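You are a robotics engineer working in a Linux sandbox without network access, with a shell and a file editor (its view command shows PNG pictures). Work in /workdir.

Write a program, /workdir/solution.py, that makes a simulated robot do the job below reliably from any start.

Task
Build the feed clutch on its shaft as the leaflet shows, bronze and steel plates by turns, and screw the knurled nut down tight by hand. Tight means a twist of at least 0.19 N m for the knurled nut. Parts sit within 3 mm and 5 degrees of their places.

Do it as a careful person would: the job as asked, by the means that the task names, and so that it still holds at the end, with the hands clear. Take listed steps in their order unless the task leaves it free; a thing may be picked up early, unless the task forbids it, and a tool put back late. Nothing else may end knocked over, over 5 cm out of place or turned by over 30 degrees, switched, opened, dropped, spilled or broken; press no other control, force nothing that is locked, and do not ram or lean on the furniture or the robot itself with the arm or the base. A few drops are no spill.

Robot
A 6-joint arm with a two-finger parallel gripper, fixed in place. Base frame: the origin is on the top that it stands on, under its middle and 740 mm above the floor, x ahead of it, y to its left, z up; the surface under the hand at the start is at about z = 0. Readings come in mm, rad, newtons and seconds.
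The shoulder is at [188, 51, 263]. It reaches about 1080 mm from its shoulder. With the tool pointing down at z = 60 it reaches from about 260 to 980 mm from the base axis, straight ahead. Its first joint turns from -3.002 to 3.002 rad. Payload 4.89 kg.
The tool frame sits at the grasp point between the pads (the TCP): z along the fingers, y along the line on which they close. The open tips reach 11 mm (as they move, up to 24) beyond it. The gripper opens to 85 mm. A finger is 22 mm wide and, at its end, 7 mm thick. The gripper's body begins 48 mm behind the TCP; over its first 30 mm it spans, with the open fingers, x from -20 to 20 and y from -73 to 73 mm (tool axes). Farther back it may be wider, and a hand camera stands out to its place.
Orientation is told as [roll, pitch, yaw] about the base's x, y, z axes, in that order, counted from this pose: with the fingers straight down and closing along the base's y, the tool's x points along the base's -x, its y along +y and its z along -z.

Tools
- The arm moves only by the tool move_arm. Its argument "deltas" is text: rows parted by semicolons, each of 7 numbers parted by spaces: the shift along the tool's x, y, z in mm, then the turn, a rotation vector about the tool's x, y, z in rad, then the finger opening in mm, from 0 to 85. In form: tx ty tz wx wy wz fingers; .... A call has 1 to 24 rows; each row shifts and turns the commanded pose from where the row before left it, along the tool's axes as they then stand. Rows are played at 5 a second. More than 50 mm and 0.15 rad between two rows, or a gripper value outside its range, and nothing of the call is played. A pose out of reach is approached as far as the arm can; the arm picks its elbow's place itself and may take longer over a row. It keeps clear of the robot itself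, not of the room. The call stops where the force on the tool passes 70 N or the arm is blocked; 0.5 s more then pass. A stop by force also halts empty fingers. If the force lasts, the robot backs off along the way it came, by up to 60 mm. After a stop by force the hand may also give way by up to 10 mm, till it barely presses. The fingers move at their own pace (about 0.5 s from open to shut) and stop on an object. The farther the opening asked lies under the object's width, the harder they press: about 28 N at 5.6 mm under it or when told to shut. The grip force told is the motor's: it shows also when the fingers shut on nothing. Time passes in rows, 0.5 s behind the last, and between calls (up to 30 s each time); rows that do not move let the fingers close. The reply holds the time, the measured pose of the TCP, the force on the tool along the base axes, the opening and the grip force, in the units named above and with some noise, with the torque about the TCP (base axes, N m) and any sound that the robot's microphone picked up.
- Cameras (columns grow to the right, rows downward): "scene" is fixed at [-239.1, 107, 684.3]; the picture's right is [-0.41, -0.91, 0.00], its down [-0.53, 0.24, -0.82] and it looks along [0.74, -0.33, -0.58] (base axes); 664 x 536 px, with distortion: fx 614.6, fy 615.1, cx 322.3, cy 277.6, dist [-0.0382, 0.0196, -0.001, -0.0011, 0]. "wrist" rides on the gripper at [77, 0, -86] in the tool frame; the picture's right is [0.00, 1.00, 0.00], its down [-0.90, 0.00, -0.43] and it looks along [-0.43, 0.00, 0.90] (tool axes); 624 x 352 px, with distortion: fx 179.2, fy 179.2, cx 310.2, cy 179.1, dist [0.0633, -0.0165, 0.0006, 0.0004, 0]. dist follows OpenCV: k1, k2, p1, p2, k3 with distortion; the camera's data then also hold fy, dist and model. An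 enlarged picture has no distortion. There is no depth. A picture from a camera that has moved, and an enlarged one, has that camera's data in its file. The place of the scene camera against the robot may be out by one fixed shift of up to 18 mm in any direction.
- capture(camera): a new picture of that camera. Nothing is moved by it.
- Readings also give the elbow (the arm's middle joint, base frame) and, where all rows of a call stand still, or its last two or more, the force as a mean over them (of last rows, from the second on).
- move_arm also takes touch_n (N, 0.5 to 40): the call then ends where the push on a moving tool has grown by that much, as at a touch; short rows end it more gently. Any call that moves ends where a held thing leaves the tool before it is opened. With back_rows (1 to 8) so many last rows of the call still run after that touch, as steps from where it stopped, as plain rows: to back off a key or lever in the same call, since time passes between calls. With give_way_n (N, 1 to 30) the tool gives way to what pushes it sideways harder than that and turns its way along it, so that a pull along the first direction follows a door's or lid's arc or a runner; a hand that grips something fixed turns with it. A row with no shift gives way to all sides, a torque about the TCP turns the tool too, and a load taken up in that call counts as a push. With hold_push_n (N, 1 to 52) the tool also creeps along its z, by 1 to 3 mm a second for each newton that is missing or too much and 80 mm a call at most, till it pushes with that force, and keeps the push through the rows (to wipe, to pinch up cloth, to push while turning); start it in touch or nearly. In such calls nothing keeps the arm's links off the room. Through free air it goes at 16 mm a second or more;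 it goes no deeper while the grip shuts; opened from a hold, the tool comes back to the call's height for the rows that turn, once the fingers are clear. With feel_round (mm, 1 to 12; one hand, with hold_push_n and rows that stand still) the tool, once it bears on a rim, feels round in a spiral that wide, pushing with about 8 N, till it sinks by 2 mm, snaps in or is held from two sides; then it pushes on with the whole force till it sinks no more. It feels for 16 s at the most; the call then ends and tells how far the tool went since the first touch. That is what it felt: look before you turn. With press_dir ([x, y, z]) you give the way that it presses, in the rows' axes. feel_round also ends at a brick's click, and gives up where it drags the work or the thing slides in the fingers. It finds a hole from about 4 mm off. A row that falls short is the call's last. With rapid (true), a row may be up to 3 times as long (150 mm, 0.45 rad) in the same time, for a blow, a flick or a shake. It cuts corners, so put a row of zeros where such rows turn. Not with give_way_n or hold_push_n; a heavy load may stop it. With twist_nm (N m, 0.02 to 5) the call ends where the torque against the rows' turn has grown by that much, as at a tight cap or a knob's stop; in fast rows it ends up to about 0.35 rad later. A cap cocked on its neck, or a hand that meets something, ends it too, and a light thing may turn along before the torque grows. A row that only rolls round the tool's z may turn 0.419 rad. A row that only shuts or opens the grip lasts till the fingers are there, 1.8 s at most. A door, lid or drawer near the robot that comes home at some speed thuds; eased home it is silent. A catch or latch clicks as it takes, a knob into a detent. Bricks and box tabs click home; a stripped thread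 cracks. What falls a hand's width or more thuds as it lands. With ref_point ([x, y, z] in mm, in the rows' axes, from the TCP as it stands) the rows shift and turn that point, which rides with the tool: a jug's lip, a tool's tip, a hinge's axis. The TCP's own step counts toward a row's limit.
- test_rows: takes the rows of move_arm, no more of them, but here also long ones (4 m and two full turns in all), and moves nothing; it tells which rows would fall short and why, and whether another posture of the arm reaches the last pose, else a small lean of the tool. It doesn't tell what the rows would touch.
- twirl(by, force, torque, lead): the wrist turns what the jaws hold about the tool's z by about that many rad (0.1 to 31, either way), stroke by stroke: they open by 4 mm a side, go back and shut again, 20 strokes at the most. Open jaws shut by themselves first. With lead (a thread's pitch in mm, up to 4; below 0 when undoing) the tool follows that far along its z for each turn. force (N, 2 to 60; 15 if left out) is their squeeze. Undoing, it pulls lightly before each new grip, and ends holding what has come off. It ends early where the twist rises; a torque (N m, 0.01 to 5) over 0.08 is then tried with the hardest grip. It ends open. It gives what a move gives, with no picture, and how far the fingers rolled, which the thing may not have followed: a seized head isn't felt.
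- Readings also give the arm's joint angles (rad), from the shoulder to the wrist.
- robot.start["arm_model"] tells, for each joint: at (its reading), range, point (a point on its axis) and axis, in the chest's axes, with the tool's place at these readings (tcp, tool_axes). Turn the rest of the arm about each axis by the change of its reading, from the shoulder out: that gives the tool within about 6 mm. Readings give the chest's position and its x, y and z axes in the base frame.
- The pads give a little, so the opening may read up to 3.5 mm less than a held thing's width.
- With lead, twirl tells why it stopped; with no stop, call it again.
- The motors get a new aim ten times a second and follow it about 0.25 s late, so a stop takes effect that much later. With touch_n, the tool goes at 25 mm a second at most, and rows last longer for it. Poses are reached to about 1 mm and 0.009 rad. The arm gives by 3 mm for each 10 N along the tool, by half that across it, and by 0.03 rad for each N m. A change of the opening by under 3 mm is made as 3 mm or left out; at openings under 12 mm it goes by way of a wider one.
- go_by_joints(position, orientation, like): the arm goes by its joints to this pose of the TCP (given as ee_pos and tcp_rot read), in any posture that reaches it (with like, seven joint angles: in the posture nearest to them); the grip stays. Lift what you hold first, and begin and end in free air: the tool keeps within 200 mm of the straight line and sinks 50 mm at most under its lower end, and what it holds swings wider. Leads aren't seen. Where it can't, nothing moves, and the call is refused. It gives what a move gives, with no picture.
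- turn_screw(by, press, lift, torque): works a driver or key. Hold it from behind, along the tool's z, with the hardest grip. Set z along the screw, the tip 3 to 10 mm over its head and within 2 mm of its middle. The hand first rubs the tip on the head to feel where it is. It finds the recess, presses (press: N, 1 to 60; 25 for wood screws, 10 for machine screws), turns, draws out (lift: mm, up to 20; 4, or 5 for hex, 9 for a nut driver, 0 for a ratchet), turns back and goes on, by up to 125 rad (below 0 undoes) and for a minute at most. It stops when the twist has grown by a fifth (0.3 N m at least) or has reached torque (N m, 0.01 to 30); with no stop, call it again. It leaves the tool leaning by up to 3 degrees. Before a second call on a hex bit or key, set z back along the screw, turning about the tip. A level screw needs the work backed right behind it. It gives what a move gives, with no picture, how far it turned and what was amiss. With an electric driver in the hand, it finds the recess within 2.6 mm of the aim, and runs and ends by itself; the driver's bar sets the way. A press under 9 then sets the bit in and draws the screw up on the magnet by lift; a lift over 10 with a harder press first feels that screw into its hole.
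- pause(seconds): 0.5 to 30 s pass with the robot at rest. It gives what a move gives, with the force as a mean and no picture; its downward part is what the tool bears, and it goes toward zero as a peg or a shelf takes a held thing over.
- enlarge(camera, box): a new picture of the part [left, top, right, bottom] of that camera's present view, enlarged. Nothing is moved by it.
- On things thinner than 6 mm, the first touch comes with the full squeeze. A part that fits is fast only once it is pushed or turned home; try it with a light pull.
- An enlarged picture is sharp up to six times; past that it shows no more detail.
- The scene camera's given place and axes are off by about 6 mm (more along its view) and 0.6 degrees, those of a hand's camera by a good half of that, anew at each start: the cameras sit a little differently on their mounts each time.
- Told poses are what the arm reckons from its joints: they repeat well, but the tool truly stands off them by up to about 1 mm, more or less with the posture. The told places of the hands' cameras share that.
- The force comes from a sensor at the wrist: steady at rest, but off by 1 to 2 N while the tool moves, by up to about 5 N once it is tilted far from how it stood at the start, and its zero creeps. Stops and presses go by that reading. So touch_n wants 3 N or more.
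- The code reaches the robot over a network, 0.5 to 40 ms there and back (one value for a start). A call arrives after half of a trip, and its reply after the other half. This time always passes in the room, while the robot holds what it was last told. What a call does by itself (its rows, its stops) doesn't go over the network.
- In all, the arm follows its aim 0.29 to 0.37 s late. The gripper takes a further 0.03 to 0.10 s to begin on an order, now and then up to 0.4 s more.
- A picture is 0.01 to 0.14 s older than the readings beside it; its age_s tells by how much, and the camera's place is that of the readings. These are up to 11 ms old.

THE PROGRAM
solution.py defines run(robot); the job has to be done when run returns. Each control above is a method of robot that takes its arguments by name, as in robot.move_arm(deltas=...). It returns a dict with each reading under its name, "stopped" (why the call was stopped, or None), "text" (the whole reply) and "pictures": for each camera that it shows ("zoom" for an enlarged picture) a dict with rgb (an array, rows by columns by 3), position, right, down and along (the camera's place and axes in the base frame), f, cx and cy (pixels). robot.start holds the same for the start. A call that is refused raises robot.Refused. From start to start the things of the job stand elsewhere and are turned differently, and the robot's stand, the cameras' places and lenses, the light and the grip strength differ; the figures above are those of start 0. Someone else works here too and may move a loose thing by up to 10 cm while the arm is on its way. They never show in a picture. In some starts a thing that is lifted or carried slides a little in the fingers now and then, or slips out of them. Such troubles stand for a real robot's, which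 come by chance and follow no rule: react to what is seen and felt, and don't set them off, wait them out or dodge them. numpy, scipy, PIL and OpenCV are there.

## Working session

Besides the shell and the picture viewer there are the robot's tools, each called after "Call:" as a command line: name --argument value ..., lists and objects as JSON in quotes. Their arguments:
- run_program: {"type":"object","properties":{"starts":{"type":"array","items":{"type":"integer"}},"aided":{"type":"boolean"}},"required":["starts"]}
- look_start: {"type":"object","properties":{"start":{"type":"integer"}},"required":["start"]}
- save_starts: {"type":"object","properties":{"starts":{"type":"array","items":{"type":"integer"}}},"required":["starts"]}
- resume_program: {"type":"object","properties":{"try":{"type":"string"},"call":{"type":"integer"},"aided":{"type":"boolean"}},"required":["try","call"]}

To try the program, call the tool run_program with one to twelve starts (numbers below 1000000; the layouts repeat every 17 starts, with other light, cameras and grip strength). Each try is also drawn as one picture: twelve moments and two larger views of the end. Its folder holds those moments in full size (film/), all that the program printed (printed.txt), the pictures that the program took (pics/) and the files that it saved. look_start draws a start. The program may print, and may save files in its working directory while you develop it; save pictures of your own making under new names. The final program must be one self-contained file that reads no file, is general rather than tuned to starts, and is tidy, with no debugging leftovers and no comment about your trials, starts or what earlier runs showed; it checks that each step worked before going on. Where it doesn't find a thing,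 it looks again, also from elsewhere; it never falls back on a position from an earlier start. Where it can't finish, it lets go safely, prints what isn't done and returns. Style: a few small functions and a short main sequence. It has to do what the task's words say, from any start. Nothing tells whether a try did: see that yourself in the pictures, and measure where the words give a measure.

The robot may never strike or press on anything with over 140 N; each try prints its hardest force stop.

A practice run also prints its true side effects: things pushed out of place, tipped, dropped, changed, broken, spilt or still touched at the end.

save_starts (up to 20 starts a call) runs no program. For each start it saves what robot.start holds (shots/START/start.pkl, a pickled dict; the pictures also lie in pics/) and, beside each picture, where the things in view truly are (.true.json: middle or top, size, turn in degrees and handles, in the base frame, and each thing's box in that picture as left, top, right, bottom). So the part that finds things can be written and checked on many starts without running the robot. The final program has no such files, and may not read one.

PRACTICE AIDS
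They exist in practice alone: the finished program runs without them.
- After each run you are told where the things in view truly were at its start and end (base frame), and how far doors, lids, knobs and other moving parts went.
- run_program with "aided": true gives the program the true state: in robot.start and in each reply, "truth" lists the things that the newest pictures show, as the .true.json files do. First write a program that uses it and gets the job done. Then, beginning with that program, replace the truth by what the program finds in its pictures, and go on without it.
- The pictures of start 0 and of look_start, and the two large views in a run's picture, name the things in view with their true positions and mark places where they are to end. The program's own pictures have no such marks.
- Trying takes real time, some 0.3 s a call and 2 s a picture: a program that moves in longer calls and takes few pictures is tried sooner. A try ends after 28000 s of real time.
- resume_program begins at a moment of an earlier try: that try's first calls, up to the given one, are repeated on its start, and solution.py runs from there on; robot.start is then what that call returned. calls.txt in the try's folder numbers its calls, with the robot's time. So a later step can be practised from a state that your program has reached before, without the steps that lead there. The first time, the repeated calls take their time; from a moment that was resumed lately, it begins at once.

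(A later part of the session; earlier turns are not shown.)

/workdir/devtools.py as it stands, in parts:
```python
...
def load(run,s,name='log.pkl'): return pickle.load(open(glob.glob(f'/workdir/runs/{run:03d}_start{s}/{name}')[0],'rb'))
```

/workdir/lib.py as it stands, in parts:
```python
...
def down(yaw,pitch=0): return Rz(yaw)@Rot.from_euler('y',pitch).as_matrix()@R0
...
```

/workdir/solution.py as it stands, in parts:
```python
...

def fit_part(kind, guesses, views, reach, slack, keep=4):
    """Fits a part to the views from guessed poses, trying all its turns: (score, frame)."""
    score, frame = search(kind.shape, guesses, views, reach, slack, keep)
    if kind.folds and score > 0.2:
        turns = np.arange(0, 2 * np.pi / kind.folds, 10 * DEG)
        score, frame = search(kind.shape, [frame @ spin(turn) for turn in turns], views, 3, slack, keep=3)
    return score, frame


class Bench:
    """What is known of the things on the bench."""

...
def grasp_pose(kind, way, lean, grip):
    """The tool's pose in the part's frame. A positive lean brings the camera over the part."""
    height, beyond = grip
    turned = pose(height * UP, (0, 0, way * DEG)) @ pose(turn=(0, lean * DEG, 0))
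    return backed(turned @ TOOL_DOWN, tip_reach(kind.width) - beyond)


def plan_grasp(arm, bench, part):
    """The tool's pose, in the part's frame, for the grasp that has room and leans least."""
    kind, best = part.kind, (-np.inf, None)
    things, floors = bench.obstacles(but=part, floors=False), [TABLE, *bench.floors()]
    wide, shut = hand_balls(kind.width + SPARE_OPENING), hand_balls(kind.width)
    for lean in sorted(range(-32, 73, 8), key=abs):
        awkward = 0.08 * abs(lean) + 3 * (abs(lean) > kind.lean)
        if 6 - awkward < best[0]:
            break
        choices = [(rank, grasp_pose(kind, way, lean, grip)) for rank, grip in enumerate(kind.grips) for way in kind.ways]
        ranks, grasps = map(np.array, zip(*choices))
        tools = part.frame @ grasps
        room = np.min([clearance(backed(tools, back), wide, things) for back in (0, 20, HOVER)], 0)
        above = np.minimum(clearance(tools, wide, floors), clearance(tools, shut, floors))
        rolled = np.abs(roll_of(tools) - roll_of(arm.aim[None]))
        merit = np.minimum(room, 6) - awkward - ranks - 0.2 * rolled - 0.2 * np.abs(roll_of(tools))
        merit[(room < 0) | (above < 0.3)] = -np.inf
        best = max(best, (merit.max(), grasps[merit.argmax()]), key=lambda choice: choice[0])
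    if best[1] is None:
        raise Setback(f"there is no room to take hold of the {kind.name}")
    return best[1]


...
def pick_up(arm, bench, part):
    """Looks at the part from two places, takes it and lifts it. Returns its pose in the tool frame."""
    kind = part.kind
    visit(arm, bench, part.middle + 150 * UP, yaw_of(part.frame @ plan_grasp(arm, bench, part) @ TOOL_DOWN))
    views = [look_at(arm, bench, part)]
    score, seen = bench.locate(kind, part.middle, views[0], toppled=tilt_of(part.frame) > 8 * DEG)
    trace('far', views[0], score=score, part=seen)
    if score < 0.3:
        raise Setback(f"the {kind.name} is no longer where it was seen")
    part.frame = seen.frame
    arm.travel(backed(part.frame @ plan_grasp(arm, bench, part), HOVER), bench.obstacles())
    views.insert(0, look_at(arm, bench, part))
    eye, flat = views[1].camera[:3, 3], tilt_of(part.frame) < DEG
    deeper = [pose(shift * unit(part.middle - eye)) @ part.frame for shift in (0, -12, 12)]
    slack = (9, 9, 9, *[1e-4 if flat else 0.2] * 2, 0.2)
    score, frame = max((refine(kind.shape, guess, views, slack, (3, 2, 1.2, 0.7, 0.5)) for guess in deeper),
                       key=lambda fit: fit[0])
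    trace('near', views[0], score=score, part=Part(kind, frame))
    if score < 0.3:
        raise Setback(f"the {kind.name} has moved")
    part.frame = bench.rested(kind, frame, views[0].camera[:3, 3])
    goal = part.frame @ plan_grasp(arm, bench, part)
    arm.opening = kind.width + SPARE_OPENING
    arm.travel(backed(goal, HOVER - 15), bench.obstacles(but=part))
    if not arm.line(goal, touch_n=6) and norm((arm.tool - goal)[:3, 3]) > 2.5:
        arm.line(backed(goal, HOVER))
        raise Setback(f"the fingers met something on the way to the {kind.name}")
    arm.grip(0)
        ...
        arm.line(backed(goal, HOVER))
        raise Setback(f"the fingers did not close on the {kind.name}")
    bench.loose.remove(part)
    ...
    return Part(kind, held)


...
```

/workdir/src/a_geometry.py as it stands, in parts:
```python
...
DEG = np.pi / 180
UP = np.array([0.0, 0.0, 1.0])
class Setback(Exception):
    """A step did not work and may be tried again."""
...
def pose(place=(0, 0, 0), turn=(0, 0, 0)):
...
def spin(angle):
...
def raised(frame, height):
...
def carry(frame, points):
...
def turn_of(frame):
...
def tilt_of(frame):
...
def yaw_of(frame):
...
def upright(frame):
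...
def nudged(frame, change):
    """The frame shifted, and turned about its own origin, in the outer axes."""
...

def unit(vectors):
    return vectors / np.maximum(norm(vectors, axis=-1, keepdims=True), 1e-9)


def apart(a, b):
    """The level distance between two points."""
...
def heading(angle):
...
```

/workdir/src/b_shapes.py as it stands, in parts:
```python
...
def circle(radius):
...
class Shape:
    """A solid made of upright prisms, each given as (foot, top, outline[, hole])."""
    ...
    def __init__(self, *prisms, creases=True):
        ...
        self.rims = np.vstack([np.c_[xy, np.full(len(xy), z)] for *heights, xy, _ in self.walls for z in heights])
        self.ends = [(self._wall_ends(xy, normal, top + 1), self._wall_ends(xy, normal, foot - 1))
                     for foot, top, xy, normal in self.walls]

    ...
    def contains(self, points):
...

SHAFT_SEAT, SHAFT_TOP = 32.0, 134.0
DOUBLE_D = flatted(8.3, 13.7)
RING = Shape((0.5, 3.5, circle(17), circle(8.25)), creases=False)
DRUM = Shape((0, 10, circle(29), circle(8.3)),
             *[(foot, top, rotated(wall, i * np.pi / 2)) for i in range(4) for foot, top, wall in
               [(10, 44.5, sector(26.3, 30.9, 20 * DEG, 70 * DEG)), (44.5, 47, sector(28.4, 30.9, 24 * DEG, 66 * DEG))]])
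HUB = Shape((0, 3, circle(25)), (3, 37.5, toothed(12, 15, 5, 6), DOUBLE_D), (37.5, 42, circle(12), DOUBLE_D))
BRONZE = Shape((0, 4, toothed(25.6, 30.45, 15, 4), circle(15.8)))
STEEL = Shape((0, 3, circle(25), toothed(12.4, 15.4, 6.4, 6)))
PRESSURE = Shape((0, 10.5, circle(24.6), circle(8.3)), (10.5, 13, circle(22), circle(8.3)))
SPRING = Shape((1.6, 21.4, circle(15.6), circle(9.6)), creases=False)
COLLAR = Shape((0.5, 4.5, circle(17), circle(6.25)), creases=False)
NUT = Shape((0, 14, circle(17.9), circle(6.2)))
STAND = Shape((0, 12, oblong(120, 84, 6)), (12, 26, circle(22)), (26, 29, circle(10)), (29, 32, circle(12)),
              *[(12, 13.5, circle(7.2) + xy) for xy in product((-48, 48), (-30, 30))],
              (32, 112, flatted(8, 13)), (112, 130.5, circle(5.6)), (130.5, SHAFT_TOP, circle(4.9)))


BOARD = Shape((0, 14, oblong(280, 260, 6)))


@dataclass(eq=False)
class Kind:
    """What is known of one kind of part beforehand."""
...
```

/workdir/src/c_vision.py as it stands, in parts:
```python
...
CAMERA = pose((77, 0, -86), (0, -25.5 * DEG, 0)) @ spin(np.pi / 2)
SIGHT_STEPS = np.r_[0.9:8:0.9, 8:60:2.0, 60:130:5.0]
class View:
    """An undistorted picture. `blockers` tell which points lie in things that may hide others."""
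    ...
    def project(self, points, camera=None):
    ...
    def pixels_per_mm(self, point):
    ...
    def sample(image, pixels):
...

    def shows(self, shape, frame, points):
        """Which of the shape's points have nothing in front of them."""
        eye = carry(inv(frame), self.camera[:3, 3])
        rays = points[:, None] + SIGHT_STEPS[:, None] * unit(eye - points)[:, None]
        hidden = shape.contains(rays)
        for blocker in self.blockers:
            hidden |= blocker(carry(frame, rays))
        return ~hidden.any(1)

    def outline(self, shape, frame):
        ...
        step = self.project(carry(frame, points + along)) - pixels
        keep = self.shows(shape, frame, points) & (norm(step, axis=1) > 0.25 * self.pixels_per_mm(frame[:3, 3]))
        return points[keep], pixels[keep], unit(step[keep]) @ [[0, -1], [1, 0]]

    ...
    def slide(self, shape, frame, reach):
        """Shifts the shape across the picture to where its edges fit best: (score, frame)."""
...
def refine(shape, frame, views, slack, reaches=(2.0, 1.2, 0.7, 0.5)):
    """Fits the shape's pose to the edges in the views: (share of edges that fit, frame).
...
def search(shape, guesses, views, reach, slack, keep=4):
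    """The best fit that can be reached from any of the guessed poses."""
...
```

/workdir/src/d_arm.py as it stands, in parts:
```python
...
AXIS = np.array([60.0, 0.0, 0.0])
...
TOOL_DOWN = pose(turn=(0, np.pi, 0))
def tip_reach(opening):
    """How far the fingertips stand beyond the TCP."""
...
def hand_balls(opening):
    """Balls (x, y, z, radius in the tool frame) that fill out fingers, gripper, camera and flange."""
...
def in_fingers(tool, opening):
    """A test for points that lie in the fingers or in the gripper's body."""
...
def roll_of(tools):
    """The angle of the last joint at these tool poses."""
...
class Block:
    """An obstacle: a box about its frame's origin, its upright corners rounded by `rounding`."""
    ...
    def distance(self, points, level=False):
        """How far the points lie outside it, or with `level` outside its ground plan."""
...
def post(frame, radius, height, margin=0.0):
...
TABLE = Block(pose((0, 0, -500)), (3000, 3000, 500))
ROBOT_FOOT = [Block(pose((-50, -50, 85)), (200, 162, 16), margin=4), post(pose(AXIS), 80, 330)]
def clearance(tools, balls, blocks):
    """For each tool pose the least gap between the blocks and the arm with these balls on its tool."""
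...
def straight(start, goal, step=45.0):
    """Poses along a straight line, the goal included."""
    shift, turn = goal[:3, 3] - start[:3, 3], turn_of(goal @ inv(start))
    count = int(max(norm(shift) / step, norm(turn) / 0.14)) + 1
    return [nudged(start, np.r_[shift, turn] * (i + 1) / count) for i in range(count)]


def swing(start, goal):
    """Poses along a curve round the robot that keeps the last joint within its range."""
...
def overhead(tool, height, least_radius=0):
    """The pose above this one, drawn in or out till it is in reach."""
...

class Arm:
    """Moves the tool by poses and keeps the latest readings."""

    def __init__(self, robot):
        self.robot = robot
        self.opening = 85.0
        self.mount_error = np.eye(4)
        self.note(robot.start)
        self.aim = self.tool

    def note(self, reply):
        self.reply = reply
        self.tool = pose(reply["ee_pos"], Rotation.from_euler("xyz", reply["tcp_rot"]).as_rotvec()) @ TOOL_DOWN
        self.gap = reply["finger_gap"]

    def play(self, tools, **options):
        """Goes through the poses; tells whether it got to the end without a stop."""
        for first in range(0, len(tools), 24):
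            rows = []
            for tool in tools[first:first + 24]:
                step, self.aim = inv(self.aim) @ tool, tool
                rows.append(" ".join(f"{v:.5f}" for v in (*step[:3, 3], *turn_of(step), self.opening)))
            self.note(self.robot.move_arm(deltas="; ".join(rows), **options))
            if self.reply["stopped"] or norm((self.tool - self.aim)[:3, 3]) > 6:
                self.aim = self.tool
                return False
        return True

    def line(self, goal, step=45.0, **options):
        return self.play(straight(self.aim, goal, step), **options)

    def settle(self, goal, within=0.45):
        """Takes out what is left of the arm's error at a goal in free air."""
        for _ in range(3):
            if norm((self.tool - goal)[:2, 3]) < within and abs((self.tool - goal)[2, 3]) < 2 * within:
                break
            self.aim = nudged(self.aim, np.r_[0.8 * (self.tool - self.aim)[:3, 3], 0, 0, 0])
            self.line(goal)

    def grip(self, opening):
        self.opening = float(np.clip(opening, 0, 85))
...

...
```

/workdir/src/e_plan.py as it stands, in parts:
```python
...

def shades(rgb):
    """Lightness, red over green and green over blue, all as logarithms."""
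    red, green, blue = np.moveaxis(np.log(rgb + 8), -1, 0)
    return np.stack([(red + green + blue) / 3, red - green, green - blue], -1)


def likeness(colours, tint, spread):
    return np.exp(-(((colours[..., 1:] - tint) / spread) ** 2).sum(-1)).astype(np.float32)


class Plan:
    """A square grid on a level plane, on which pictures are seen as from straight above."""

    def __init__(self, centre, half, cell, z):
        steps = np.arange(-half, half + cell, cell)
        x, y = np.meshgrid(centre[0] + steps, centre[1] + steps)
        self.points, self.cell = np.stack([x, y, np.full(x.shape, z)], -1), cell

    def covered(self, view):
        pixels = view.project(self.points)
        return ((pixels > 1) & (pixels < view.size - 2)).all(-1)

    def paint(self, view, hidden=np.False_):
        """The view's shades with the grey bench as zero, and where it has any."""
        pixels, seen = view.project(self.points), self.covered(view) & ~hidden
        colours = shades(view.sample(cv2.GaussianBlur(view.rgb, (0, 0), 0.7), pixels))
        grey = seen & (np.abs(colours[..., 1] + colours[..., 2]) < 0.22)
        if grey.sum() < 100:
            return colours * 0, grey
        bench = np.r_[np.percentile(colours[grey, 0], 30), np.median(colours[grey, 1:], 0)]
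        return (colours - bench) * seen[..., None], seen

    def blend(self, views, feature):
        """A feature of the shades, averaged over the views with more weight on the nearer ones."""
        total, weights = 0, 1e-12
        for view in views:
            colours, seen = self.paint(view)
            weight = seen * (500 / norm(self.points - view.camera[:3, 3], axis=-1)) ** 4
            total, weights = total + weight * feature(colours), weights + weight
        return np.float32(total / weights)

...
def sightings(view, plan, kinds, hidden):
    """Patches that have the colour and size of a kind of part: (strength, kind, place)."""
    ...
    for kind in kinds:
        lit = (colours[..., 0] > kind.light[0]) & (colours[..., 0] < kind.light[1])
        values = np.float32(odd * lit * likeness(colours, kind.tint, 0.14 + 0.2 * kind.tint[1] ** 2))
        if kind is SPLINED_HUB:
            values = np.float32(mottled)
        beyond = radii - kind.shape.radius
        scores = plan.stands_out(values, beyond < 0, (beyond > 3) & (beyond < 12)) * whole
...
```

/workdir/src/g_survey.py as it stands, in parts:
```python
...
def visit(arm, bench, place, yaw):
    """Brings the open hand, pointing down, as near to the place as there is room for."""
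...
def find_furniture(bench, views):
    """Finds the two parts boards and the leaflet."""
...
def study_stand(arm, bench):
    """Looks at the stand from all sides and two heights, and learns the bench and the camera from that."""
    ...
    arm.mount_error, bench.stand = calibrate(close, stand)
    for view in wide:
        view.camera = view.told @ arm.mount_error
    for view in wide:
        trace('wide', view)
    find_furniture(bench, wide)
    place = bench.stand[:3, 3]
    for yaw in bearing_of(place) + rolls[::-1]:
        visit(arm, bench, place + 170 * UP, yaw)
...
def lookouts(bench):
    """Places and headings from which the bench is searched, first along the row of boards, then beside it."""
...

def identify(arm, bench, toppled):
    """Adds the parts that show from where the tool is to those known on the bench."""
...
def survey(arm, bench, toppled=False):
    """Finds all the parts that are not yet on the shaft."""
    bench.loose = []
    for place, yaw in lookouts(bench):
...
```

```bash
cd /workdir && cp -r src my/src_v1 && python3 - <<'EOF'
import re
def sub(path, old, new, count=1):
    s=open(path).read()
    assert old in s, (path, old)
    open(path,'w').write(s.replace(old,new,count))

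# ---- geometry
sub('src/a_geometry.py','''def unit(vectors):''','''def offset(frame, origin):
    """The shift and the turn by which the origin has to be nudged to become the frame."""
    return np.r_[frame[:3, 3] - origin[:3, 3], turn_of(frame @ inv(origin))]


def at_height(frames, z):
    frames = frames.copy()
    frames[..., 2, 3] = z
    return frames


def unit(vectors):''')

# ---- shapes
b='src/b_shapes.py'
sub(b,'SHAFT_SEAT, SHAFT_TOP = 32.0, 134.0','SHAFT_SEAT, THREAD_TOP, SHAFT_TOP = 34.0, 130.5, 134.0')
sub(b,'HUB = Shape((0, 3, circle(25)), (3, 37.5,','HUB = Shape((0, 4, circle(25)), (4, 37.5,')
sub(b,'BRONZE = Shape((0, 4,','BRONZE = Shape((0, 3.5,')
sub(b,'STEEL = Shape((0, 3,','STEEL = Shape((0, 2.8,')
sub(b,'''        self.ends = [(self''','''        cells = np.argwhere(self.solid)
        self.body = self.corner + self.CELL * cells[::len(cells) // 300]
        self.ends = [(self''')
sub(b,'(112, 130.5, circle(5.6)), (130.5, SHAFT_TOP, circle(4.9)))\n\n\n','(112, THREAD_TOP, circle(5.6)), (THREAD_TOP, SHAFT_TOP, circle(4.9)))\n')
s=open(b).read()
s=s[:s.index('@dataclass(eq=False)\nclass Kind')]+'''def shades(rgb):
    """Lightness, red over green and green over blue, all as logarithms."""
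    red, green, blue = np.moveaxis(np.log(rgb + 8), -1, 0)
    return np.stack([(red + green + blue) / 3, red - green, green - blue], -1)


def likeness(colours, tint, spread):
    return np.exp(-(((colours[..., 1:] - tint) / spread) ** 2).sum(-1)).astype(np.float32)


@dataclass(eq=False)
class Kind:
    """What is known of one kind of part beforehand."""
    name: str
    shape: Shape
    rise: float                      # how much higher the next part sits
    width: float                     # between the fingers
    grips: tuple                     # (height of the grip on the part, length of finger beyond it), best first
    lean: float = 1.0                # degrees that the hand may lean while it sets the part on the shaft
    ways: range = range(0, 360, 15)  # directions in which the fingers may close on it
    folds: int = 0                   # it looks the same so many times in a turn; 0 if round
    reversible: bool = True          # it may go on either way up
    tint: tuple = (0.03, 0.03)       # red over green and green over blue, against the grey bench
    light: tuple = (-0.3, 9)         # range of its lightness, likewise
    plain: float = 0.4               # how plainly it shows on what it lies on, at the least

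    def suits(self, colours, shadow=0.0):
        """How well these shades agree with the kind's own, from 0 to 1."""
        lit = (colours[..., 0] > self.light[0] - shadow) & (colours[..., 0] < self.light[1])
        return lit * likeness(colours, self.tint, 0.14 + 0.2 * self.tint[1] ** 2)


THRUST_RING = Kind("thrust ring", RING, 4, 34, ((2, 4), (2, 1.4)), 40, tint=(0.23, 0.73), light=(-0.7, 9))
CLUTCH_DRUM = Kind("clutch drum", DRUM, 10, 61, ((36, 10), (40, 7)), 40, range(45, 360, 90), 4, False,
                   light=(-9, -0.35))
SPLINED_HUB = Kind("splined hub", HUB, 4, 30, ((31, 6),), 40, range(0, 360, 30), 2, False, plain=0.22)
BRONZE_PLATE = Kind("bronze plate", BRONZE, 3.5, 61, ((1.75, 3.75), (1.75, 1.2)), 25, range(0, 360, 90), 4,
                    tint=(0.44, 0.67), light=(-0.7, 9))
STEEL_PLATE = Kind("steel plate", STEEL, 2.8, 50, ((1.4, 2.4), (1.4, 0.9)), folds=6, plain=0.3)
PRESSURE_PLATE = Kind("pressure plate", PRESSURE, 13, 49, ((7, 3),), reversible=False, light=(-9, -0.2), plain=0.45)
CLUTCH_SPRING = Kind("clutch spring", SPRING, 23, 31, ((13, 8), (16, 6), (19, 4)), 40,
                     tint=(0.23, 1.12), light=(-1.2, 9), plain=0.25)
SPRING_COLLAR = Kind("spring collar", COLLAR, 5, 34, ((2.5, 2.5), (2.5, 1.8)), plain=0.45)
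KNURLED_NUT = Kind("knurled nut", NUT, 14, 35, ((7, 4.5), (10, 3.5), (11.5, 2)), light=(-9, -0.2))
ORDER = [THRUST_RING, CLUTCH_DRUM, SPLINED_HUB, *[BRONZE_PLATE, STEEL_PLATE] * 4, BRONZE_PLATE,
         PRESSURE_PLATE, CLUTCH_SPRING, SPRING_COLLAR, KNURLED_NUT]


@dataclass(eq=False)
class Part:
    kind: Kind
    frame: np.ndarray

    @property
    def middle(self):
        return carry(self.frame, UP * self.kind.shape.height / 2)

    def block(self, margin=3.0):
        return post(self.frame, self.kind.shape.radius, self.kind.shape.height, margin)

    def hides(self, points):
        return self.kind.shape.contains(carry(inv(self.frame), points))
'''
open(b,'w').write(s)

# ---- vision
c='src/c_vision.py'
sub(c,'''    def shows(self, shape, frame, points):
        """Which of the shape's points have nothing in front of them."""
        eye = carry(inv(frame), self.camera[:3, 3])
        rays = points[:, None] + SIGHT_STEPS[:, None] * unit(eye - points)[:, None]
        hidden = shape.contains(rays)
        for blocker in self.blockers:
            hidden |= blocker(carry(frame, rays))
        return ~hidden.any(1)
''','''    def shows(self, points, *blockers):
        """Which of the points have nothing in front of them."""
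        rays = points[:, None] + SIGHT_STEPS[:, None] * unit(self.camera[:3, 3] - points)[:, None]
        return ~np.any([blocker(rays) for blocker in (*self.blockers, *blockers)] or [rays[..., 0] > np.inf], (0, 2))

    def shade_of(self, shape, frame):
        """The middling shade of the picture where the shape shows."""
        points = carry(frame, shape.body)
        shown = self.shows(points)
        return np.median(shades(self.sample(self.rgb, self.project(points[shown | ~shown.any()])[None])[0]), 0)
''')
sub(c,'''        keep = self.shows(shape, frame, points) & (norm(step, axis=1) > 0.25 * self.pixels_per_mm(frame[:3, 3]))
''','''        keep = self.shows(carry(frame, points), lambda rays: shape.contains(carry(inv(frame), rays)))
        keep &= norm(step, axis=1) > 0.25 * self.pixels_per_mm(frame[:3, 3])
''')
sub(c,'''        return ~np.any([blocker(rays) for blocker in (*self.blockers, *blockers)] or [rays[..., 0] > np.inf], (0, 2))
''','''        return ~np.any([blocker(rays).any(1) for blocker in (*self.blockers, *blockers)], 0)
''')
s=open(c).read().rstrip('\n')+'''


def fit_part(kind, guesses, views, reach, slack, keep=4):
    """Fits a part to the views from guessed poses, trying all its turns: (score, frame)."""
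    score, frame = search(kind.shape, guesses, views, reach, slack, keep)
    if kind.folds and score > 0.2:
        turns = np.arange(0, 2 * np.pi / kind.folds, 10 * DEG)
        score, frame = search(kind.shape, [frame @ spin(turn) for turn in turns], views, 3, slack, keep=3)
    return score, frame
'''
open(c,'w').write(s)

# ---- arm
d='src/d_arm.py'
s=open(d).read()
s=s[:s.index('class Arm:')]+'''class Arm:
    """Moves the tool by poses. `held` is the part in the fingers, with its pose in the tool frame."""

    def __init__(self, robot):
        self.robot, self.lens = robot, robot.start["pictures"]["wrist"]
        self.opening, self.held = 85.0, None
        self.mount_error = np.eye(4)
        self.note(robot.start)
        self.aim = self.tool

    def note(self, reply):
        self.tool = pose(reply["ee_pos"], Rotation.from_euler("xyz", reply["tcp_rot"]).as_rotvec()) @ TOOL_DOWN
        self.gap, self.stopped = reply["finger_gap"], reply.get("stopped") or ""

    def carried(self):
        """The held part with its pose in the base frame."""
        return Part(self.held.kind, self.tool @ self.held.frame)

    def play(self, tools, **options):
        """Goes through the poses; tells whether it got to the end without a stop."""
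        for first in range(0, len(tools), 24):
            rows = []
            for tool in tools[first:first + 24]:
                step, self.aim = inv(self.aim) @ tool, tool
                rows.append(" ".join(f"{v:.5f}" for v in (*step[:3, 3], *turn_of(step), self.opening)))
            self.note(self.robot.move_arm(deltas="; ".join(rows), **options))
            short = self.stopped or norm((self.tool - self.aim)[:3, 3]) > 6
            self.aim = nudged(self.aim, offset(self.tool, self.aim) * (1 if short else 0.3))
            if self.held and self.gap < 3:
                name, self.held = self.held.kind.name, None
                raise Setback(f"the {name} slipped out of the fingers")
            if short:
                return False
        return True

    def line(self, goal, step=45.0, **options):
        return self.play(straight(self.aim, goal, step), **options)

    def settle(self, goal):
        """Goes to a goal in free air and takes out what is left of the arm's error there."""
        for _ in range(4):
            self.line(goal)
            if apart(self.tool[:3, 3], goal[:3, 3]) < 0.5 and abs((self.tool - goal)[2, 3]) < 1:
                break
            self.aim = nudged(self.aim, 0.5 * offset(self.tool, self.aim))

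    def press(self, force, centre, turn=0.0):
        """Presses down lightly, and meanwhile turns about an upright axis as long as that goes easily."""
        angles = np.linspace(0, turn, int(abs(turn) / 0.035) + 4)[1:]
        options = dict(twist_nm=0.12) if turn else {}
        self.play([pose(centre, angle * UP) @ pose(-centre) @ self.aim for angle in angles],
                  hold_push_n=force, press_dir=(-self.aim[2, :3]).tolist(), **options)
        self.aim = self.tool

    def grip(self, opening):
        self.opening = float(np.clip(opening, 0, 85))
        self.play([self.aim])

    def let_go(self, spare):
        self.held = None
        self.grip(self.gap + spare)

    def balls(self):
        """Balls that fill out the hand and what it holds, in the tool frame."""
        if self.held is None:
            return np.vstack([hand_balls(self.gap), hand_balls(self.opening)])
        rims = carry(self.held.frame, self.held.kind.shape.rims[::12])
        return np.vstack([hand_balls(self.gap), np.c_[rims, np.ones(len(rims))]])

    def route(self, goal, blocks):
        """Poses that lead to the goal with room to spare, or None."""
        balls = self.balls()
        ends = clearance(np.stack([self.aim, goal]), balls, blocks)
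        for radius, height in product((0, 420), (0, 120, 190, 260, 340, 420)):
            corners = [self.aim, overhead(self.aim, height, radius), overhead(goal, height, radius), goal]
            legs = [swing(a, b) for a, b in zip(corners, corners[1:]) if not np.allclose(a, b, atol=0.01)]
            tools = [tool for leg in legs for tool in leg + leg[-1:]][:-1] or [goal]
            fine = np.array([t for a, b in zip([self.aim] + tools, tools) for t in straight(a, b, 16)])
            away = [norm(fine[:, :3, 3] - end[:3, 3], axis=1) for end in (self.aim, goal)]
            wanted = np.minimum.reduce([np.full(len(fine), 22.0)] + [e - 2 + 0.1 * a for e, a in zip(ends, away)])
            if (clearance(fine, balls, blocks) > wanted).all():
                return tools
        return None

    def travel(self, goal, blocks):
        """Goes to the goal round the blocks."""
        tools = self.route(goal, blocks)
        if tools is None:
            raise Setback("there is no free way to the next pose")
        if not self.play(tools):
            raise Setback(f"the arm did not get to its next pose ({self.stopped or 'out of reach'})")

    def picture(self, box, blockers=()):
        zoom = self.robot.enlarge(camera="wrist", box=[int(round(v)) for v in box])["pictures"]["zoom"]
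        return View(zoom, self.mount_error, [in_fingers(self.tool, self.gap), *blockers])

    def panorama(self):
        """Two pictures that span the camera's view ahead of the fingers."""
        rows, columns = self.lens["rgb"].shape[:2]
        return [self.picture((left * columns, 0, (left + 0.58) * columns, 0.58 * rows)) for left in (0, 0.42)]

    def close_up(self, point, radius, blockers=()):
        """An enlarged picture of the ball with this radius about the point."""
        size, focal = np.array(self.lens["rgb"].shape[1::-1]), self.lens["f"]
        x, y, z = carry(inv(self.tool @ CAMERA), point)
        half = np.clip(focal * radius * norm((x, y, z)) / z ** 2 / size[1], 1 / 12, 1 / 2) * size
        middle = np.clip((self.lens["cx"] + focal * x / z, self.lens["cy"] + focal * y / z), half, size - half)
        return self.picture(np.r_[middle - half, middle + half], blockers)
'''
s=s.replace('''    shift, turn = goal[:3, 3] - start[:3, 3], turn_of(goal @ inv(start))
    count = int(max(norm(shift) / step, norm(turn) / 0.14)) + 1
    return [nudged(start, np.r_[shift, turn] * (i + 1) / count) for i in range(count)]
''','''    change = offset(goal, start)
    count = int(max(norm(change[:3]) / step, norm(change[3:]) / 0.14)) + 1
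    return [nudged(start, change * (i + 1) / count) for i in range(count)]
''')
open(d,'w').write(s)

# ---- plan
e='src/e_plan.py'
s=open(e).read()
s=s[:s.index('def shades(rgb)')]+'''def bench_grey(colours):
    """The shade of the grey bench among those of a picture."""
    grey = np.abs(colours[..., 1] + colours[..., 2]) < 0.22
    if grey.sum() < 100:
        return np.median(colours.reshape(-1, 3), 0)
    return np.r_[np.percentile(colours[grey, 0], 30), np.median(colours[grey, 1:], 0)]


'''+s[s.index('class Plan:'):]
s=s.replace('''        grey = seen & (np.abs(colours[..., 1] + colours[..., 2]) < 0.22)
        if grey.sum() < 100:
            return colours * 0, grey
        bench = np.r_[np.percentile(colours[grey, 0], 30), np.median(colours[grey, 1:], 0)]
        return (colours - bench) * seen[..., None], seen
''','''        return (colours - bench_grey(colours[seen | ~seen.any()])) * seen[..., None], seen
''')
s=s.replace('''        lit = (colours[..., 0] > kind.light[0]) & (colours[..., 0] < kind.light[1])
        values = np.float32(odd * lit * likeness(colours, kind.tint, 0.14 + 0.2 * kind.tint[1] ** 2))
        if kind is SPLINED_HUB:
            values = np.float32(mottled)
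''','''        values = np.float32(mottled if kind is SPLINED_HUB else odd * kind.suits(colours))
''')
open(e,'w').write(s)
EOF
cat > src/f_bench.py <<'EOF'


class Bench:
    """What is known of the things on the bench."""

    PEDESTAL = 24.0

    def __init__(self):
        self.stand, self.grey = None, None
        self.boards, self.leaflet, self.pegs = [], [], []
        self.loose, self.stack = [], []
        self.disturbed = False   # parts may have fallen and lie any way up
        self.unchecked = False   # the next part may be on the shaft already
        self.tight = False

    def missing(self):
        """The parts that are neither on the shaft nor known to lie anywhere."""
        return Counter(ORDER[len(self.stack):]) - Counter(part.kind for part in self.loose)

    def next_part(self):
        """Of the loose parts of the kind that is due, the one that lies flattest and nearest."""
        parts = [part for part in self.loose if part.kind is ORDER[len(self.stack)]]
        return min(parts, key=lambda part: apart(part.middle, self.stand[:3, 3]) + 900 * tilt_of(part.frame), default=None)

    def seat(self, count=None):
        """Where the next part belongs, or the one that follows so many."""
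        return raised(self.stand, SHAFT_SEAT + sum(part.kind.rise for part in self.stack[:count]))

    def floors(self):
        plates = [Block(raised(board, 7), (134, 124, 7), 6) for board in self.boards]
        return plates + ([] if self.stand is None else [Block(raised(self.stand, 6), (54, 36, 6), 6)])

    def fixtures(self):
        return [*ROBOT_FOOT, *self.leaflet, *self.pegs]

    def shaft(self):
        if self.stand is None:
            return []
        bolts = [post(self.stand @ pose((x, y, 0)), 7, 19) for x, y in product((-48, 48), (-30, 30))]
        return [post(self.stand, 22, 27), post(self.stand, 8, SHAFT_TOP), *bolts]

    def obstacles(self, but=None, floors=True):
        parts = [part.block() for part in self.loose if part is not but] + [part.block(0) for part in self.stack]
        return self.fixtures() + self.shaft() + parts + ([TABLE, *self.floors()] if floors else [])

    def under_fingers(self, kind):
        """What the fingertips may only just clear. The lugs of bronze plates are held outside the drum."""
        return [TABLE, *self.floors(), *(part.block(0) for part in self.stack if kind is not BRONZE_PLATE)]

    def hiding(self, place, but=None):
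        """Tests for points in the things that stand near a place."""
        near = [part.hides for part in self.loose + self.stack if part is not but and apart(part.middle, place) < 110]
        return near + [lambda points: STAND.contains(carry(inv(self.stand), points))]

    def add(self, part):
        """Notes a loose part, and the peg that it sits on."""
        self.loose.append(part)
        known = any(apart(peg.frame[:3, 3], part.middle) < 15 for peg in self.pegs)
        if abs(part.frame[2, 3] - self.PEDESTAL) < 1 and not known:
            self.pegs.append(post(at_height(part.frame, 0), part.kind.shape.radius - 3, 30))

    def supports(self, kind, place, doubt):
        """The heights on which a part may rest at a place that is known to within `doubt`."""
        gaps = [(floor.distance(place, level=True), 2 * floor.half[2]) for floor in self.floors()]
        heights = [top for gap, top in gaps if gap < doubt] + [0.0] * all(gap > -doubt for gap, _ in gaps)
        return heights + [self.PEDESTAL] * (kind.shape.height < 6 and BOARD.height in heights)

    def rested(self, kind, frame, eye, highest=False):
        """The pose shifted along the line of sight till the part rests on the nearest or the highest support."""
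        if kind.reversible and tilt_of(frame) > np.pi / 2:
            frame = frame @ pose(kind.shape.height * UP, (np.pi, 0, 0))
        if tilt_of(frame) < 8 * DEG:
            frame, lowest = upright(frame), frame[:3, 3]
        else:
            frame = frame @ spin(0 if kind.folds else np.arctan2(frame[2, 1], frame[2, 0]))
            lowest, highest = min(carry(frame, kind.shape.rims), key=lambda point: point[2]), False
        drops = np.array(self.supports(kind, lowest, 4)) - lowest[2]
        sight = frame[:3, 3] - eye
        return pose(sight / sight[2] * (max(drops) if highest else min(drops, key=abs))) @ frame

    def postures(self, kind, place):
        """Poses in which a part may lie about a place: the flat ones and the leaning ones."""
        shape = kind.shape
        turns = np.arange(0, 2 * np.pi / kind.folds, 12 * DEG)[:8] if kind.folds else [0]
        heights = self.supports(kind, place, 20)
        flat, leaning = [pose((*place[:2], z), (0, 0, turn)) for z in heights for turn in turns], []
        on_edge = any(abs(floor.distance(place, level=True)) < shape.radius + 15 for floor in self.floors())
        tilts = (22, 45) if on_edge and shape.height > 6 else ()
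        if self.disturbed:
            tilts = (15, 40) if shape.height < 6 else (20, 45, 70, 90) if kind.reversible else (20, 45, 90, 110, 180)
        for tilt, way, turn in product(tilts, range(0, 360, 30), turns[:3:2]):
            frame = pose(place, heading(way * DEG) * tilt * DEG) @ pose(-UP * shape.height / 2, (0, 0, turn))
            leaning.append(raised(frame, min(heights) - carry(frame, shape.rims)[:, 2].min()))
        return flat, leaning

    def looks_right(self, kind, frame, view):
        return kind.suits(view.shade_of(kind.shape, frame) - self.grey, shadow=0.3) > 0.25

    def locate(self, kind, place, view):
        """Fits a part of this kind to one view near a place: (score, part)."""
        flat, leaning = self.postures(kind, place)
        score, frame = fit_part(kind, flat, [view], 20, (9, 9, 9, 1e-4, 1e-4, 0.3))
        if leaning:
            other, tilted = fit_part(kind, leaning, [view], 20, (9, 9, 3, 0.2, 0.2, 0.3), keep=5)
            if other > score + 0.04 and 8 * DEG < tilt_of(tilted) < (np.pi if self.disturbed else 62 * DEG):
                score, frame = other, tilted
        score *= self.looks_right(kind, frame, view)
        return score, Part(kind, self.rested(kind, frame, view.camera[:3, 3], highest=True))

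    def out_of_sight(self, points, eye):
        """Which points on the bench lie in or behind fixed things, or far from the job."""
        rays = points[..., None, :] + np.linspace(0, 0.7, 30)[:, None] * (eye - points)[..., None, :]
        hidden = np.min([block.distance(rays).min(-1) for block in (*ROBOT_FOOT, *self.leaflet)], 0) < 10
        near_job = np.min([floor.distance(points, level=True) for floor in self.floors()], 0) < 230
        return hidden | ~near_job | (apart(points, self.stand[:3, 3]) < 30)


def leaflet_blocks(edge):
    """The two leaves of the standing leaflet, from the frame of its lower front edge."""
    front = edge @ pose(turn=(60 * DEG, 0, 0)) @ pose((0, 158, -4))
    back = edge @ pose((0, 220, 0), (104 * DEG, 0, 0)) @ pose((0, 140, 0))
    return [Block(front, (211, 158, 4), margin=2), Block(back, (211, 140, 4), margin=10)]
EOF
python3 - <<'EOF'
g='/workdir/src/g_survey.py'
s=open(g).read()
s=s[:s.index('def identify(')]+'''def identify(arm, bench):
    """Adds the parts that show from where the tool is to those known on the bench."""
    seen = []
    for view in arm.panorama():
        plan = Plan(view.camera[:3, 3], 400, 2.5, 22)
        hidden = bench.out_of_sight(plan.points[::3, ::3], view.camera[:3, 3]).repeat(3, 0).repeat(3, 1)
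        seen += sightings(view, plan, set(bench.missing()), hidden[:len(plan.points), :len(plan.points)])
    seen.sort(key=lambda sighting: -sighting[0])
    while seen:
        place = seen[0][2]
        here = {kind: at for _, kind, at in seen[::-1] if apart(at, place) < 25}
        seen = [sighting for sighting in seen if apart(sighting[2], place) >= 25]
        known = any(apart(part.middle, place) < part.kind.shape.radius + 14 for part in bench.loose)
        if known or here.keys().isdisjoint(bench.missing()):
            continue
        view = arm.close_up(place, 55, bench.hiding(place))
        fits = [bench.locate(kind, at, view) for kind, at in here.items()]
        trace('fit', view, here=here, fits=fits)
        score, part = max(fits, key=lambda fit: fit[0])
        if score > 0.3:
            bench.add(part)


def survey(arm, bench):
    """Finds the parts that are not yet on the shaft."""
    former, bench.loose = bench.loose, []
    for place, yaw in lookouts(bench):
        visit(arm, bench, place, yaw)
        identify(arm, bench)
        if not bench.missing():
            break
    trace('survey', None, missing=[k.name for k in bench.missing().elements()])
    if bench.next_part() is None:
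        raise Setback(f"the {ORDER[len(bench.stack)].name} is nowhere to be seen")
'''
s=s.replace("former, bench.loose = bench.loose, []","bench.loose = []")
s=s.replace('''    for view in wide:
        trace('wide', view)
    find_furniture(bench, wide)
''','''        trace('wide', view)
    bench.grey = np.percentile([bench_grey(shades(view.rgb[::4, ::4])) for view in wide], 35, axis=0)
    find_furniture(bench, wide)
''')
open(g,'w').write(s)
EOF
cat > src/h_handling.py <<'EOF'


# ------------------------------------------------------ taking and putting down

SPARE_OPENING = 12.0
HOVER = 45.0


def backed(tools, distance):
    return tools @ pose((0, 0, -distance))


def grasp_pose(kind, way, lean, grip):
    """The tool's pose in the part's frame. A positive lean brings the camera over the part."""
    height, beyond = grip
    turned = pose(height * UP, (0, 0, way * DEG)) @ pose(turn=(0, lean * DEG, 0))
    return backed(turned @ TOOL_DOWN, tip_reach(kind.width) - beyond)


def roll_cost(arm, tools):
    rolls = roll_of(tools)
    return np.abs(rolls - roll_of(arm.aim[None])) + np.abs(rolls) + 9 * (np.abs(rolls) > 2.6)


def plan_grasp(arm, bench, part):
    """The tool's pose for the grasp that has room and leans least."""
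    kind, best = part.kind, (-np.inf, None)
    things, floors = bench.obstacles(but=part, floors=False), bench.under_fingers(kind)
    wide, shut = hand_balls(kind.width + SPARE_OPENING), hand_balls(kind.width)
    for lean in sorted(range(-32, 181, 8), key=abs):
        awkward = 0.08 * abs(lean) + 3 * (abs(lean) > kind.lean)
        if 6 - awkward < best[0]:
            break
        ranks = np.repeat(range(len(kind.grips)), len(kind.ways))
        tools = part.frame @ np.stack([grasp_pose(kind, way, lean, grip) for grip in kind.grips for way in kind.ways])
        room = np.min([clearance(backed(tools, back), wide, things) for back in (0, 20, HOVER)], 0)
        above = np.minimum(clearance(tools, wide, floors), clearance(tools, shut, floors))
        merit = np.minimum(room, 6) - awkward - ranks - 0.2 * roll_cost(arm, tools)
        merit[(room < 0) | (above < 0.3)] = -np.inf
        best = max(best, (merit.max(), tools[merit.argmax()]), key=lambda choice: choice[0])
    if best[1] is None:
        raise Setback(f"there is no room to take hold of the {kind.name}")
    return best[1]


def look_at(arm, bench, part):
    shape = part.kind.shape
    return arm.close_up(part.middle, shape.radius + shape.height / 3 + 16, bench.hiding(part.middle, but=part))


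def approach(arm, bench, part):
    """Brings the hand over a loose part and measures its pose from two places on the way."""
    kind = part.kind
    visit(arm, bench, part.middle + 150 * UP, yaw_of(plan_grasp(arm, bench, part) @ TOOL_DOWN))
    far = look_at(arm, bench, part)
    score, seen = bench.locate(kind, part.middle, far)
    trace('far', far, score=score, part=seen)
    if score < 0.3:
        raise Setback(f"the {kind.name} is no longer where it was seen")
    part.frame = seen.frame
    arm.travel(backed(plan_grasp(arm, bench, part), HOVER), bench.obstacles())
    near = look_at(arm, bench, part)
    deeper = [pose(shift * unit(part.middle - far.camera[:3, 3])) @ part.frame for shift in (0, -12, 12)]
    slack = (9, 9, 9, *[1e-4 if tilt_of(part.frame) < DEG else 0.2] * 2, 0.2)
    score, frame = max((refine(kind.shape, guess, [near, far], slack, (3, 2, 1.2, 0.7, 0.5)) for guess in deeper),
                       key=lambda fit: fit[0])
    trace('near', near, score=score, part=Part(kind, frame))
    if score < 0.3 or not bench.looks_right(kind, frame, near):
        raise Setback(f"the {kind.name} has moved")
    part.frame = bench.rested(kind, frame, near.camera[:3, 3])


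def take(arm, bench, part):
    """Closes the fingers on a part whose pose is known."""
    kind, goal = part.kind, plan_grasp(arm, bench, part)
    arm.opening = kind.width + SPARE_OPENING
    arm.travel(backed(goal, HOVER - 15), bench.obstacles(but=part))
    if not arm.line(goal, touch_n=6) and norm((arm.tool - goal)[:3, 3]) > 2.5:
        arm.line(backed(goal, HOVER))
        raise Setback(f"the fingers met something on the way to the {kind.name}")
    if kind.shape.height < 6 and clearance(goal[None], hand_balls(kind.width), [TABLE, *bench.floors()])[0] < 1.5:
        arm.line(raised(goal, -7), step=1, touch_n=4)
        arm.line(raised(arm.tool, tip_reach(kind.width) - tip_reach(arm.opening)))
    arm.grip(0)
    trace('gripped', None, gap=arm.gap, off=(arm.tool - goal)[:3, 3], lean=np.arccos(-(inv(goal) @ part.frame)[2, 2]) / DEG)
    if not -6 < arm.gap - kind.width < 3:
        arm.grip(kind.width + SPARE_OPENING)
        arm.line(backed(goal, HOVER))
        raise Setback(f"the fingers did not close on the {kind.name}")
    arm.held = Part(kind, inv(arm.tool) @ part.frame)


def pick_up(arm, bench, part):
    approach(arm, bench, part)
    take(arm, bench, part)
    bench.loose.remove(part)
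    if not arm.line(raised(arm.aim, 25), touch_n=15):
        raise Setback(f"the {part.kind.name} did not come up")


def is_awkward(held):
    """Whether the part sits too much aslant in the fingers to go on the shaft."""
    return np.arccos(-held.frame[2, 2].clip(-1, 1)) > (held.kind.lean + 7) * DEG


def free_places(bench, radius):
    """Clear places on the boards, those at an easy distance from the robot first."""
    grid = [(x, y, BOARD.height) for x, y in product(range(-105, 106, 15), range(-90, 91, 15))]
    places = np.vstack([carry(board, grid) for board in bench.boards])
    room = np.min([block.distance(places + 10 * UP) for block in bench.obstacles(floors=False)], 0) - radius
    merit = np.minimum(room, 50) - 0.1 * np.abs(apart(places, AXIS) - 580)
    return [places[i] for i in np.argsort(-merit) if room[i] > 12]


def plan_put_down(arm, bench):
    """The tool's pose that stands the held part on a clear place, upright if the hand has room for that."""
    held = arm.held
    things, floors = bench.obstacles(floors=False), [TABLE, *bench.floors()]
    level = inv(held.frame)
    towards_plumb = unit(np.cross(level[:3, 2], -UP))
    for tilt, place in product(range(0, 91, 15), free_places(bench, held.kind.shape.radius)[:60:3]):
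        frame = pose(turn=tilt * DEG * towards_plumb) @ pose(-UP * held.kind.shape.height / 2)
        frame = raised(frame, -carry(frame, held.kind.shape.rims)[:, 2].min())
        tools = np.stack([pose(place, yaw * DEG * UP) @ frame @ level for yaw in range(0, 360, 15)])
        wide = hand_balls(arm.gap + SPARE_OPENING)
        room = np.min([clearance(t, wide, things) for t in (tools, backed(tools, HOVER), raised(tools, 20))], 0)
        merit = np.minimum(room, 15) - roll_cost(arm, tools)
        merit[(room < 4) | (clearance(tools, hand_balls(arm.gap), floors) < -3)] = -np.inf
        if merit.max() > -np.inf:
            return tools[merit.argmax()]
    raise Setback(f"there is no room to put the {held.kind.name} down")


def put_down(arm, bench):
    """Stands the held part on a board, so that it can be taken afresh."""
    goal = plan_put_down(arm, bench)
    arm.travel(raised(goal, 20), bench.obstacles())
    arm.line(raised(goal, -15), step=2, touch_n=4)
    part = arm.carried()
    trace('put', None, part=part, stop=arm.stopped[:40])
    arm.let_go(SPARE_OPENING)
    bench.loose.append(Part(part.kind, at_height(upright(part.frame), BOARD.height)))
    arm.line(backed(arm.aim, HOVER))
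EOF
cat > src/i_mounting.py <<'EOF'


# --------------------------------------------------------- building the clutch

THREAD_PITCH = 1.75
NUT_TORQUE = 0.35


def measure_held(arm, bench):
    """Measures how the part sits in the fingers."""
    kind, expected = arm.held.kind, arm.carried()
    view = arm.close_up(expected.middle, kind.shape.radius + kind.shape.height / 4 + 6)
    grip = carry(arm.tool, (0, 0, tip_reach(arm.gap) - 4))
    swung = [pose(grip, arm.tool[:3, 1] * tilt * DEG) @ pose(-grip) @ expected.frame for tilt in (0, -10, 10, -20, 20)]
    score, frame = fit_part(kind, swung, [view], 10, (4, 4, 4, 0.2, 0.2, 0.2), keep=5)
    trace('held', view, score=score, part=Part(kind, frame), expected=expected.frame)
    if score < 0.25 or not bench.looks_right(kind, frame, view):
        raise Setback(f"the {kind.name} is not to be made out in the fingers")
    arm.held.frame = inv(arm.tool) @ frame


def placings(bench, kind):
    """The poses in which a part fits on its seat: lugs in the drum's slots, teeth between the hub's splines."""
    seat = bench.seat()
    for part in bench.stack:
        if (kind, part.kind) in ((BRONZE_PLATE, CLUTCH_DRUM), (STEEL_PLATE, SPLINED_HUB)):
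            seat = seat @ spin(yaw_of(inv(seat) @ part.frame))
    count = kind.folds or 24
    return np.stack([seat @ spin(2 * np.pi * i / count) for i in range(count)])


def carry_to_shaft(arm, bench):
    """Holds the part over the shaft, turned so that the hand has room all the way down."""
    options = placings(bench, arm.held.kind)
    heights = (SHAFT_TOP + 12, max(options[0, 2, 3], 70))
    high, low = (at_height(options, z) @ inv(arm.held.frame) for z in heights)
    blocks = [TABLE, *bench.fixtures(), *(part.block() for part in bench.loose)]
    room = np.minimum(clearance(high, hand_balls(85), blocks), clearance(low, hand_balls(85), blocks))
    merit = np.minimum(room, 20) - roll_cost(arm, high)
    if room[merit.argmax()] < 2:
        raise Setback(f"the hand has no room at the shaft as it holds the {arm.held.kind.name}")
    arm.travel(high[merit.argmax()], bench.obstacles())


def aim_at_shaft(arm, bench):
    """Lines the held part up just over the shaft's tip. Returns its pose on its seat."""
    now = arm.carried()
    placing = min(placings(bench, now.kind), key=lambda option: abs(yaw_of(inv(option) @ now.frame)))
    if not now.kind.folds:
        placing = placing @ spin(yaw_of(inv(placing) @ now.frame))
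    arm.settle(at_height(placing, SHAFT_TOP + 3) @ inv(arm.held.frame))
    return placing


def release_height(bench, held, placing):
    """How low the hand can bring the part's foot."""
    heights = np.arange(THREAD_TOP if held.kind is KNURLED_NUT else placing[2, 3] + 0.5, SHAFT_TOP, 0.5)
    tools = at_height(np.tile(placing, (len(heights), 1, 1)), heights) @ inv(held.frame)
    blocks = bench.fixtures() + bench.shaft() + bench.under_fingers(held.kind)
    blocked = clearance(tools, hand_balls(held.kind.width + 1), blocks) < 0.8
    return heights[blocked].max(initial=heights[0] - 0.5) + 0.5


def lower(arm, bench, foot):
    """Slides the held part down the shaft till its foot is at that height, working it on where it catches.

    The pressure plate hides its splines, so it is turned under a light push till they drop in.
    """
    def height():
        return arm.carried().frame[2, 3]

    turns = [0] + [5] * 13 if arm.held.kind is PRESSURE_PLATE else [0, 3, -6, 10, -14, 7]
    for _ in range(5):
        arm.line(raised(arm.aim, foot - height()), step=3, touch_n=8)
        caught = height()
        trace('lowered', None, z=caught, foot=foot, at=(arm.carried().frame - bench.stand)[:2, 3])
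        if caught < foot + 1.5:
            return
        for turn in turns:
            arm.press(6, bench.stand[:3, 3], turn * DEG)
            trace('pressed', None, turn=turn, z=height())
            if height() < max(caught - 3, foot + 1.5) or arm.stopped:
                break
        else:
            return


def mount(arm, bench):
    """Threads the held part on the shaft and lets it go as near its seat as the hand gets."""
    kind = arm.held.kind
    carry_to_shaft(arm, bench)
    for _ in range(3):
        measure_held(arm, bench)
        if is_awkward(arm.held):
            return
        placing = aim_at_shaft(arm, bench)
        lower(arm, bench, release_height(bench, arm.held, placing))
        if arm.carried().frame[2, 3] < (THREAD_TOP + 2 if kind is KNURLED_NUT else THREAD_TOP - 4):
            break
        arm.line(raised(arm.aim, SHAFT_TOP + 12 - arm.carried().frame[2, 3]))
    else:
        raise Setback(f"the {kind.name} does not go over the shaft's tip")
    if kind is KNURLED_NUT:
        start_nut(arm, bench)
    arm.let_go(8)
    bench.unchecked = True
    arm.line(at_height(arm.aim, max(arm.aim[2, 3] + 30, SHAFT_TOP + 20)))


def start_nut(arm, bench):
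    trace('nut', None, state=True)


def look_at_shaft(arm, bench):
    """A close view of the shaft, from where the hand is if that is right over it."""
    place = bench.stand[:3, 3]
    if apart(arm.tool[:3, 3], place) > 25 or tilt_of(arm.tool @ TOOL_DOWN) > 10 * DEG or arm.tool[2, 3] > 200:
        visit(arm, bench, place + 175 * UP, yaw_of(arm.tool @ TOOL_DOWN))
    if arm.gap < 80:
        arm.grip(85)
    return arm.close_up(place + 90 * UP, 62, bench.hiding(place))


def find_on_shaft(bench, kind, view):
    """The part as it shows on the shaft, on its seat or caught above it, or None."""
    seat = placings(bench, kind)[0]
    turns = np.arange(0, 2 * np.pi / kind.folds, 10 * DEG) if kind.folds else [0]
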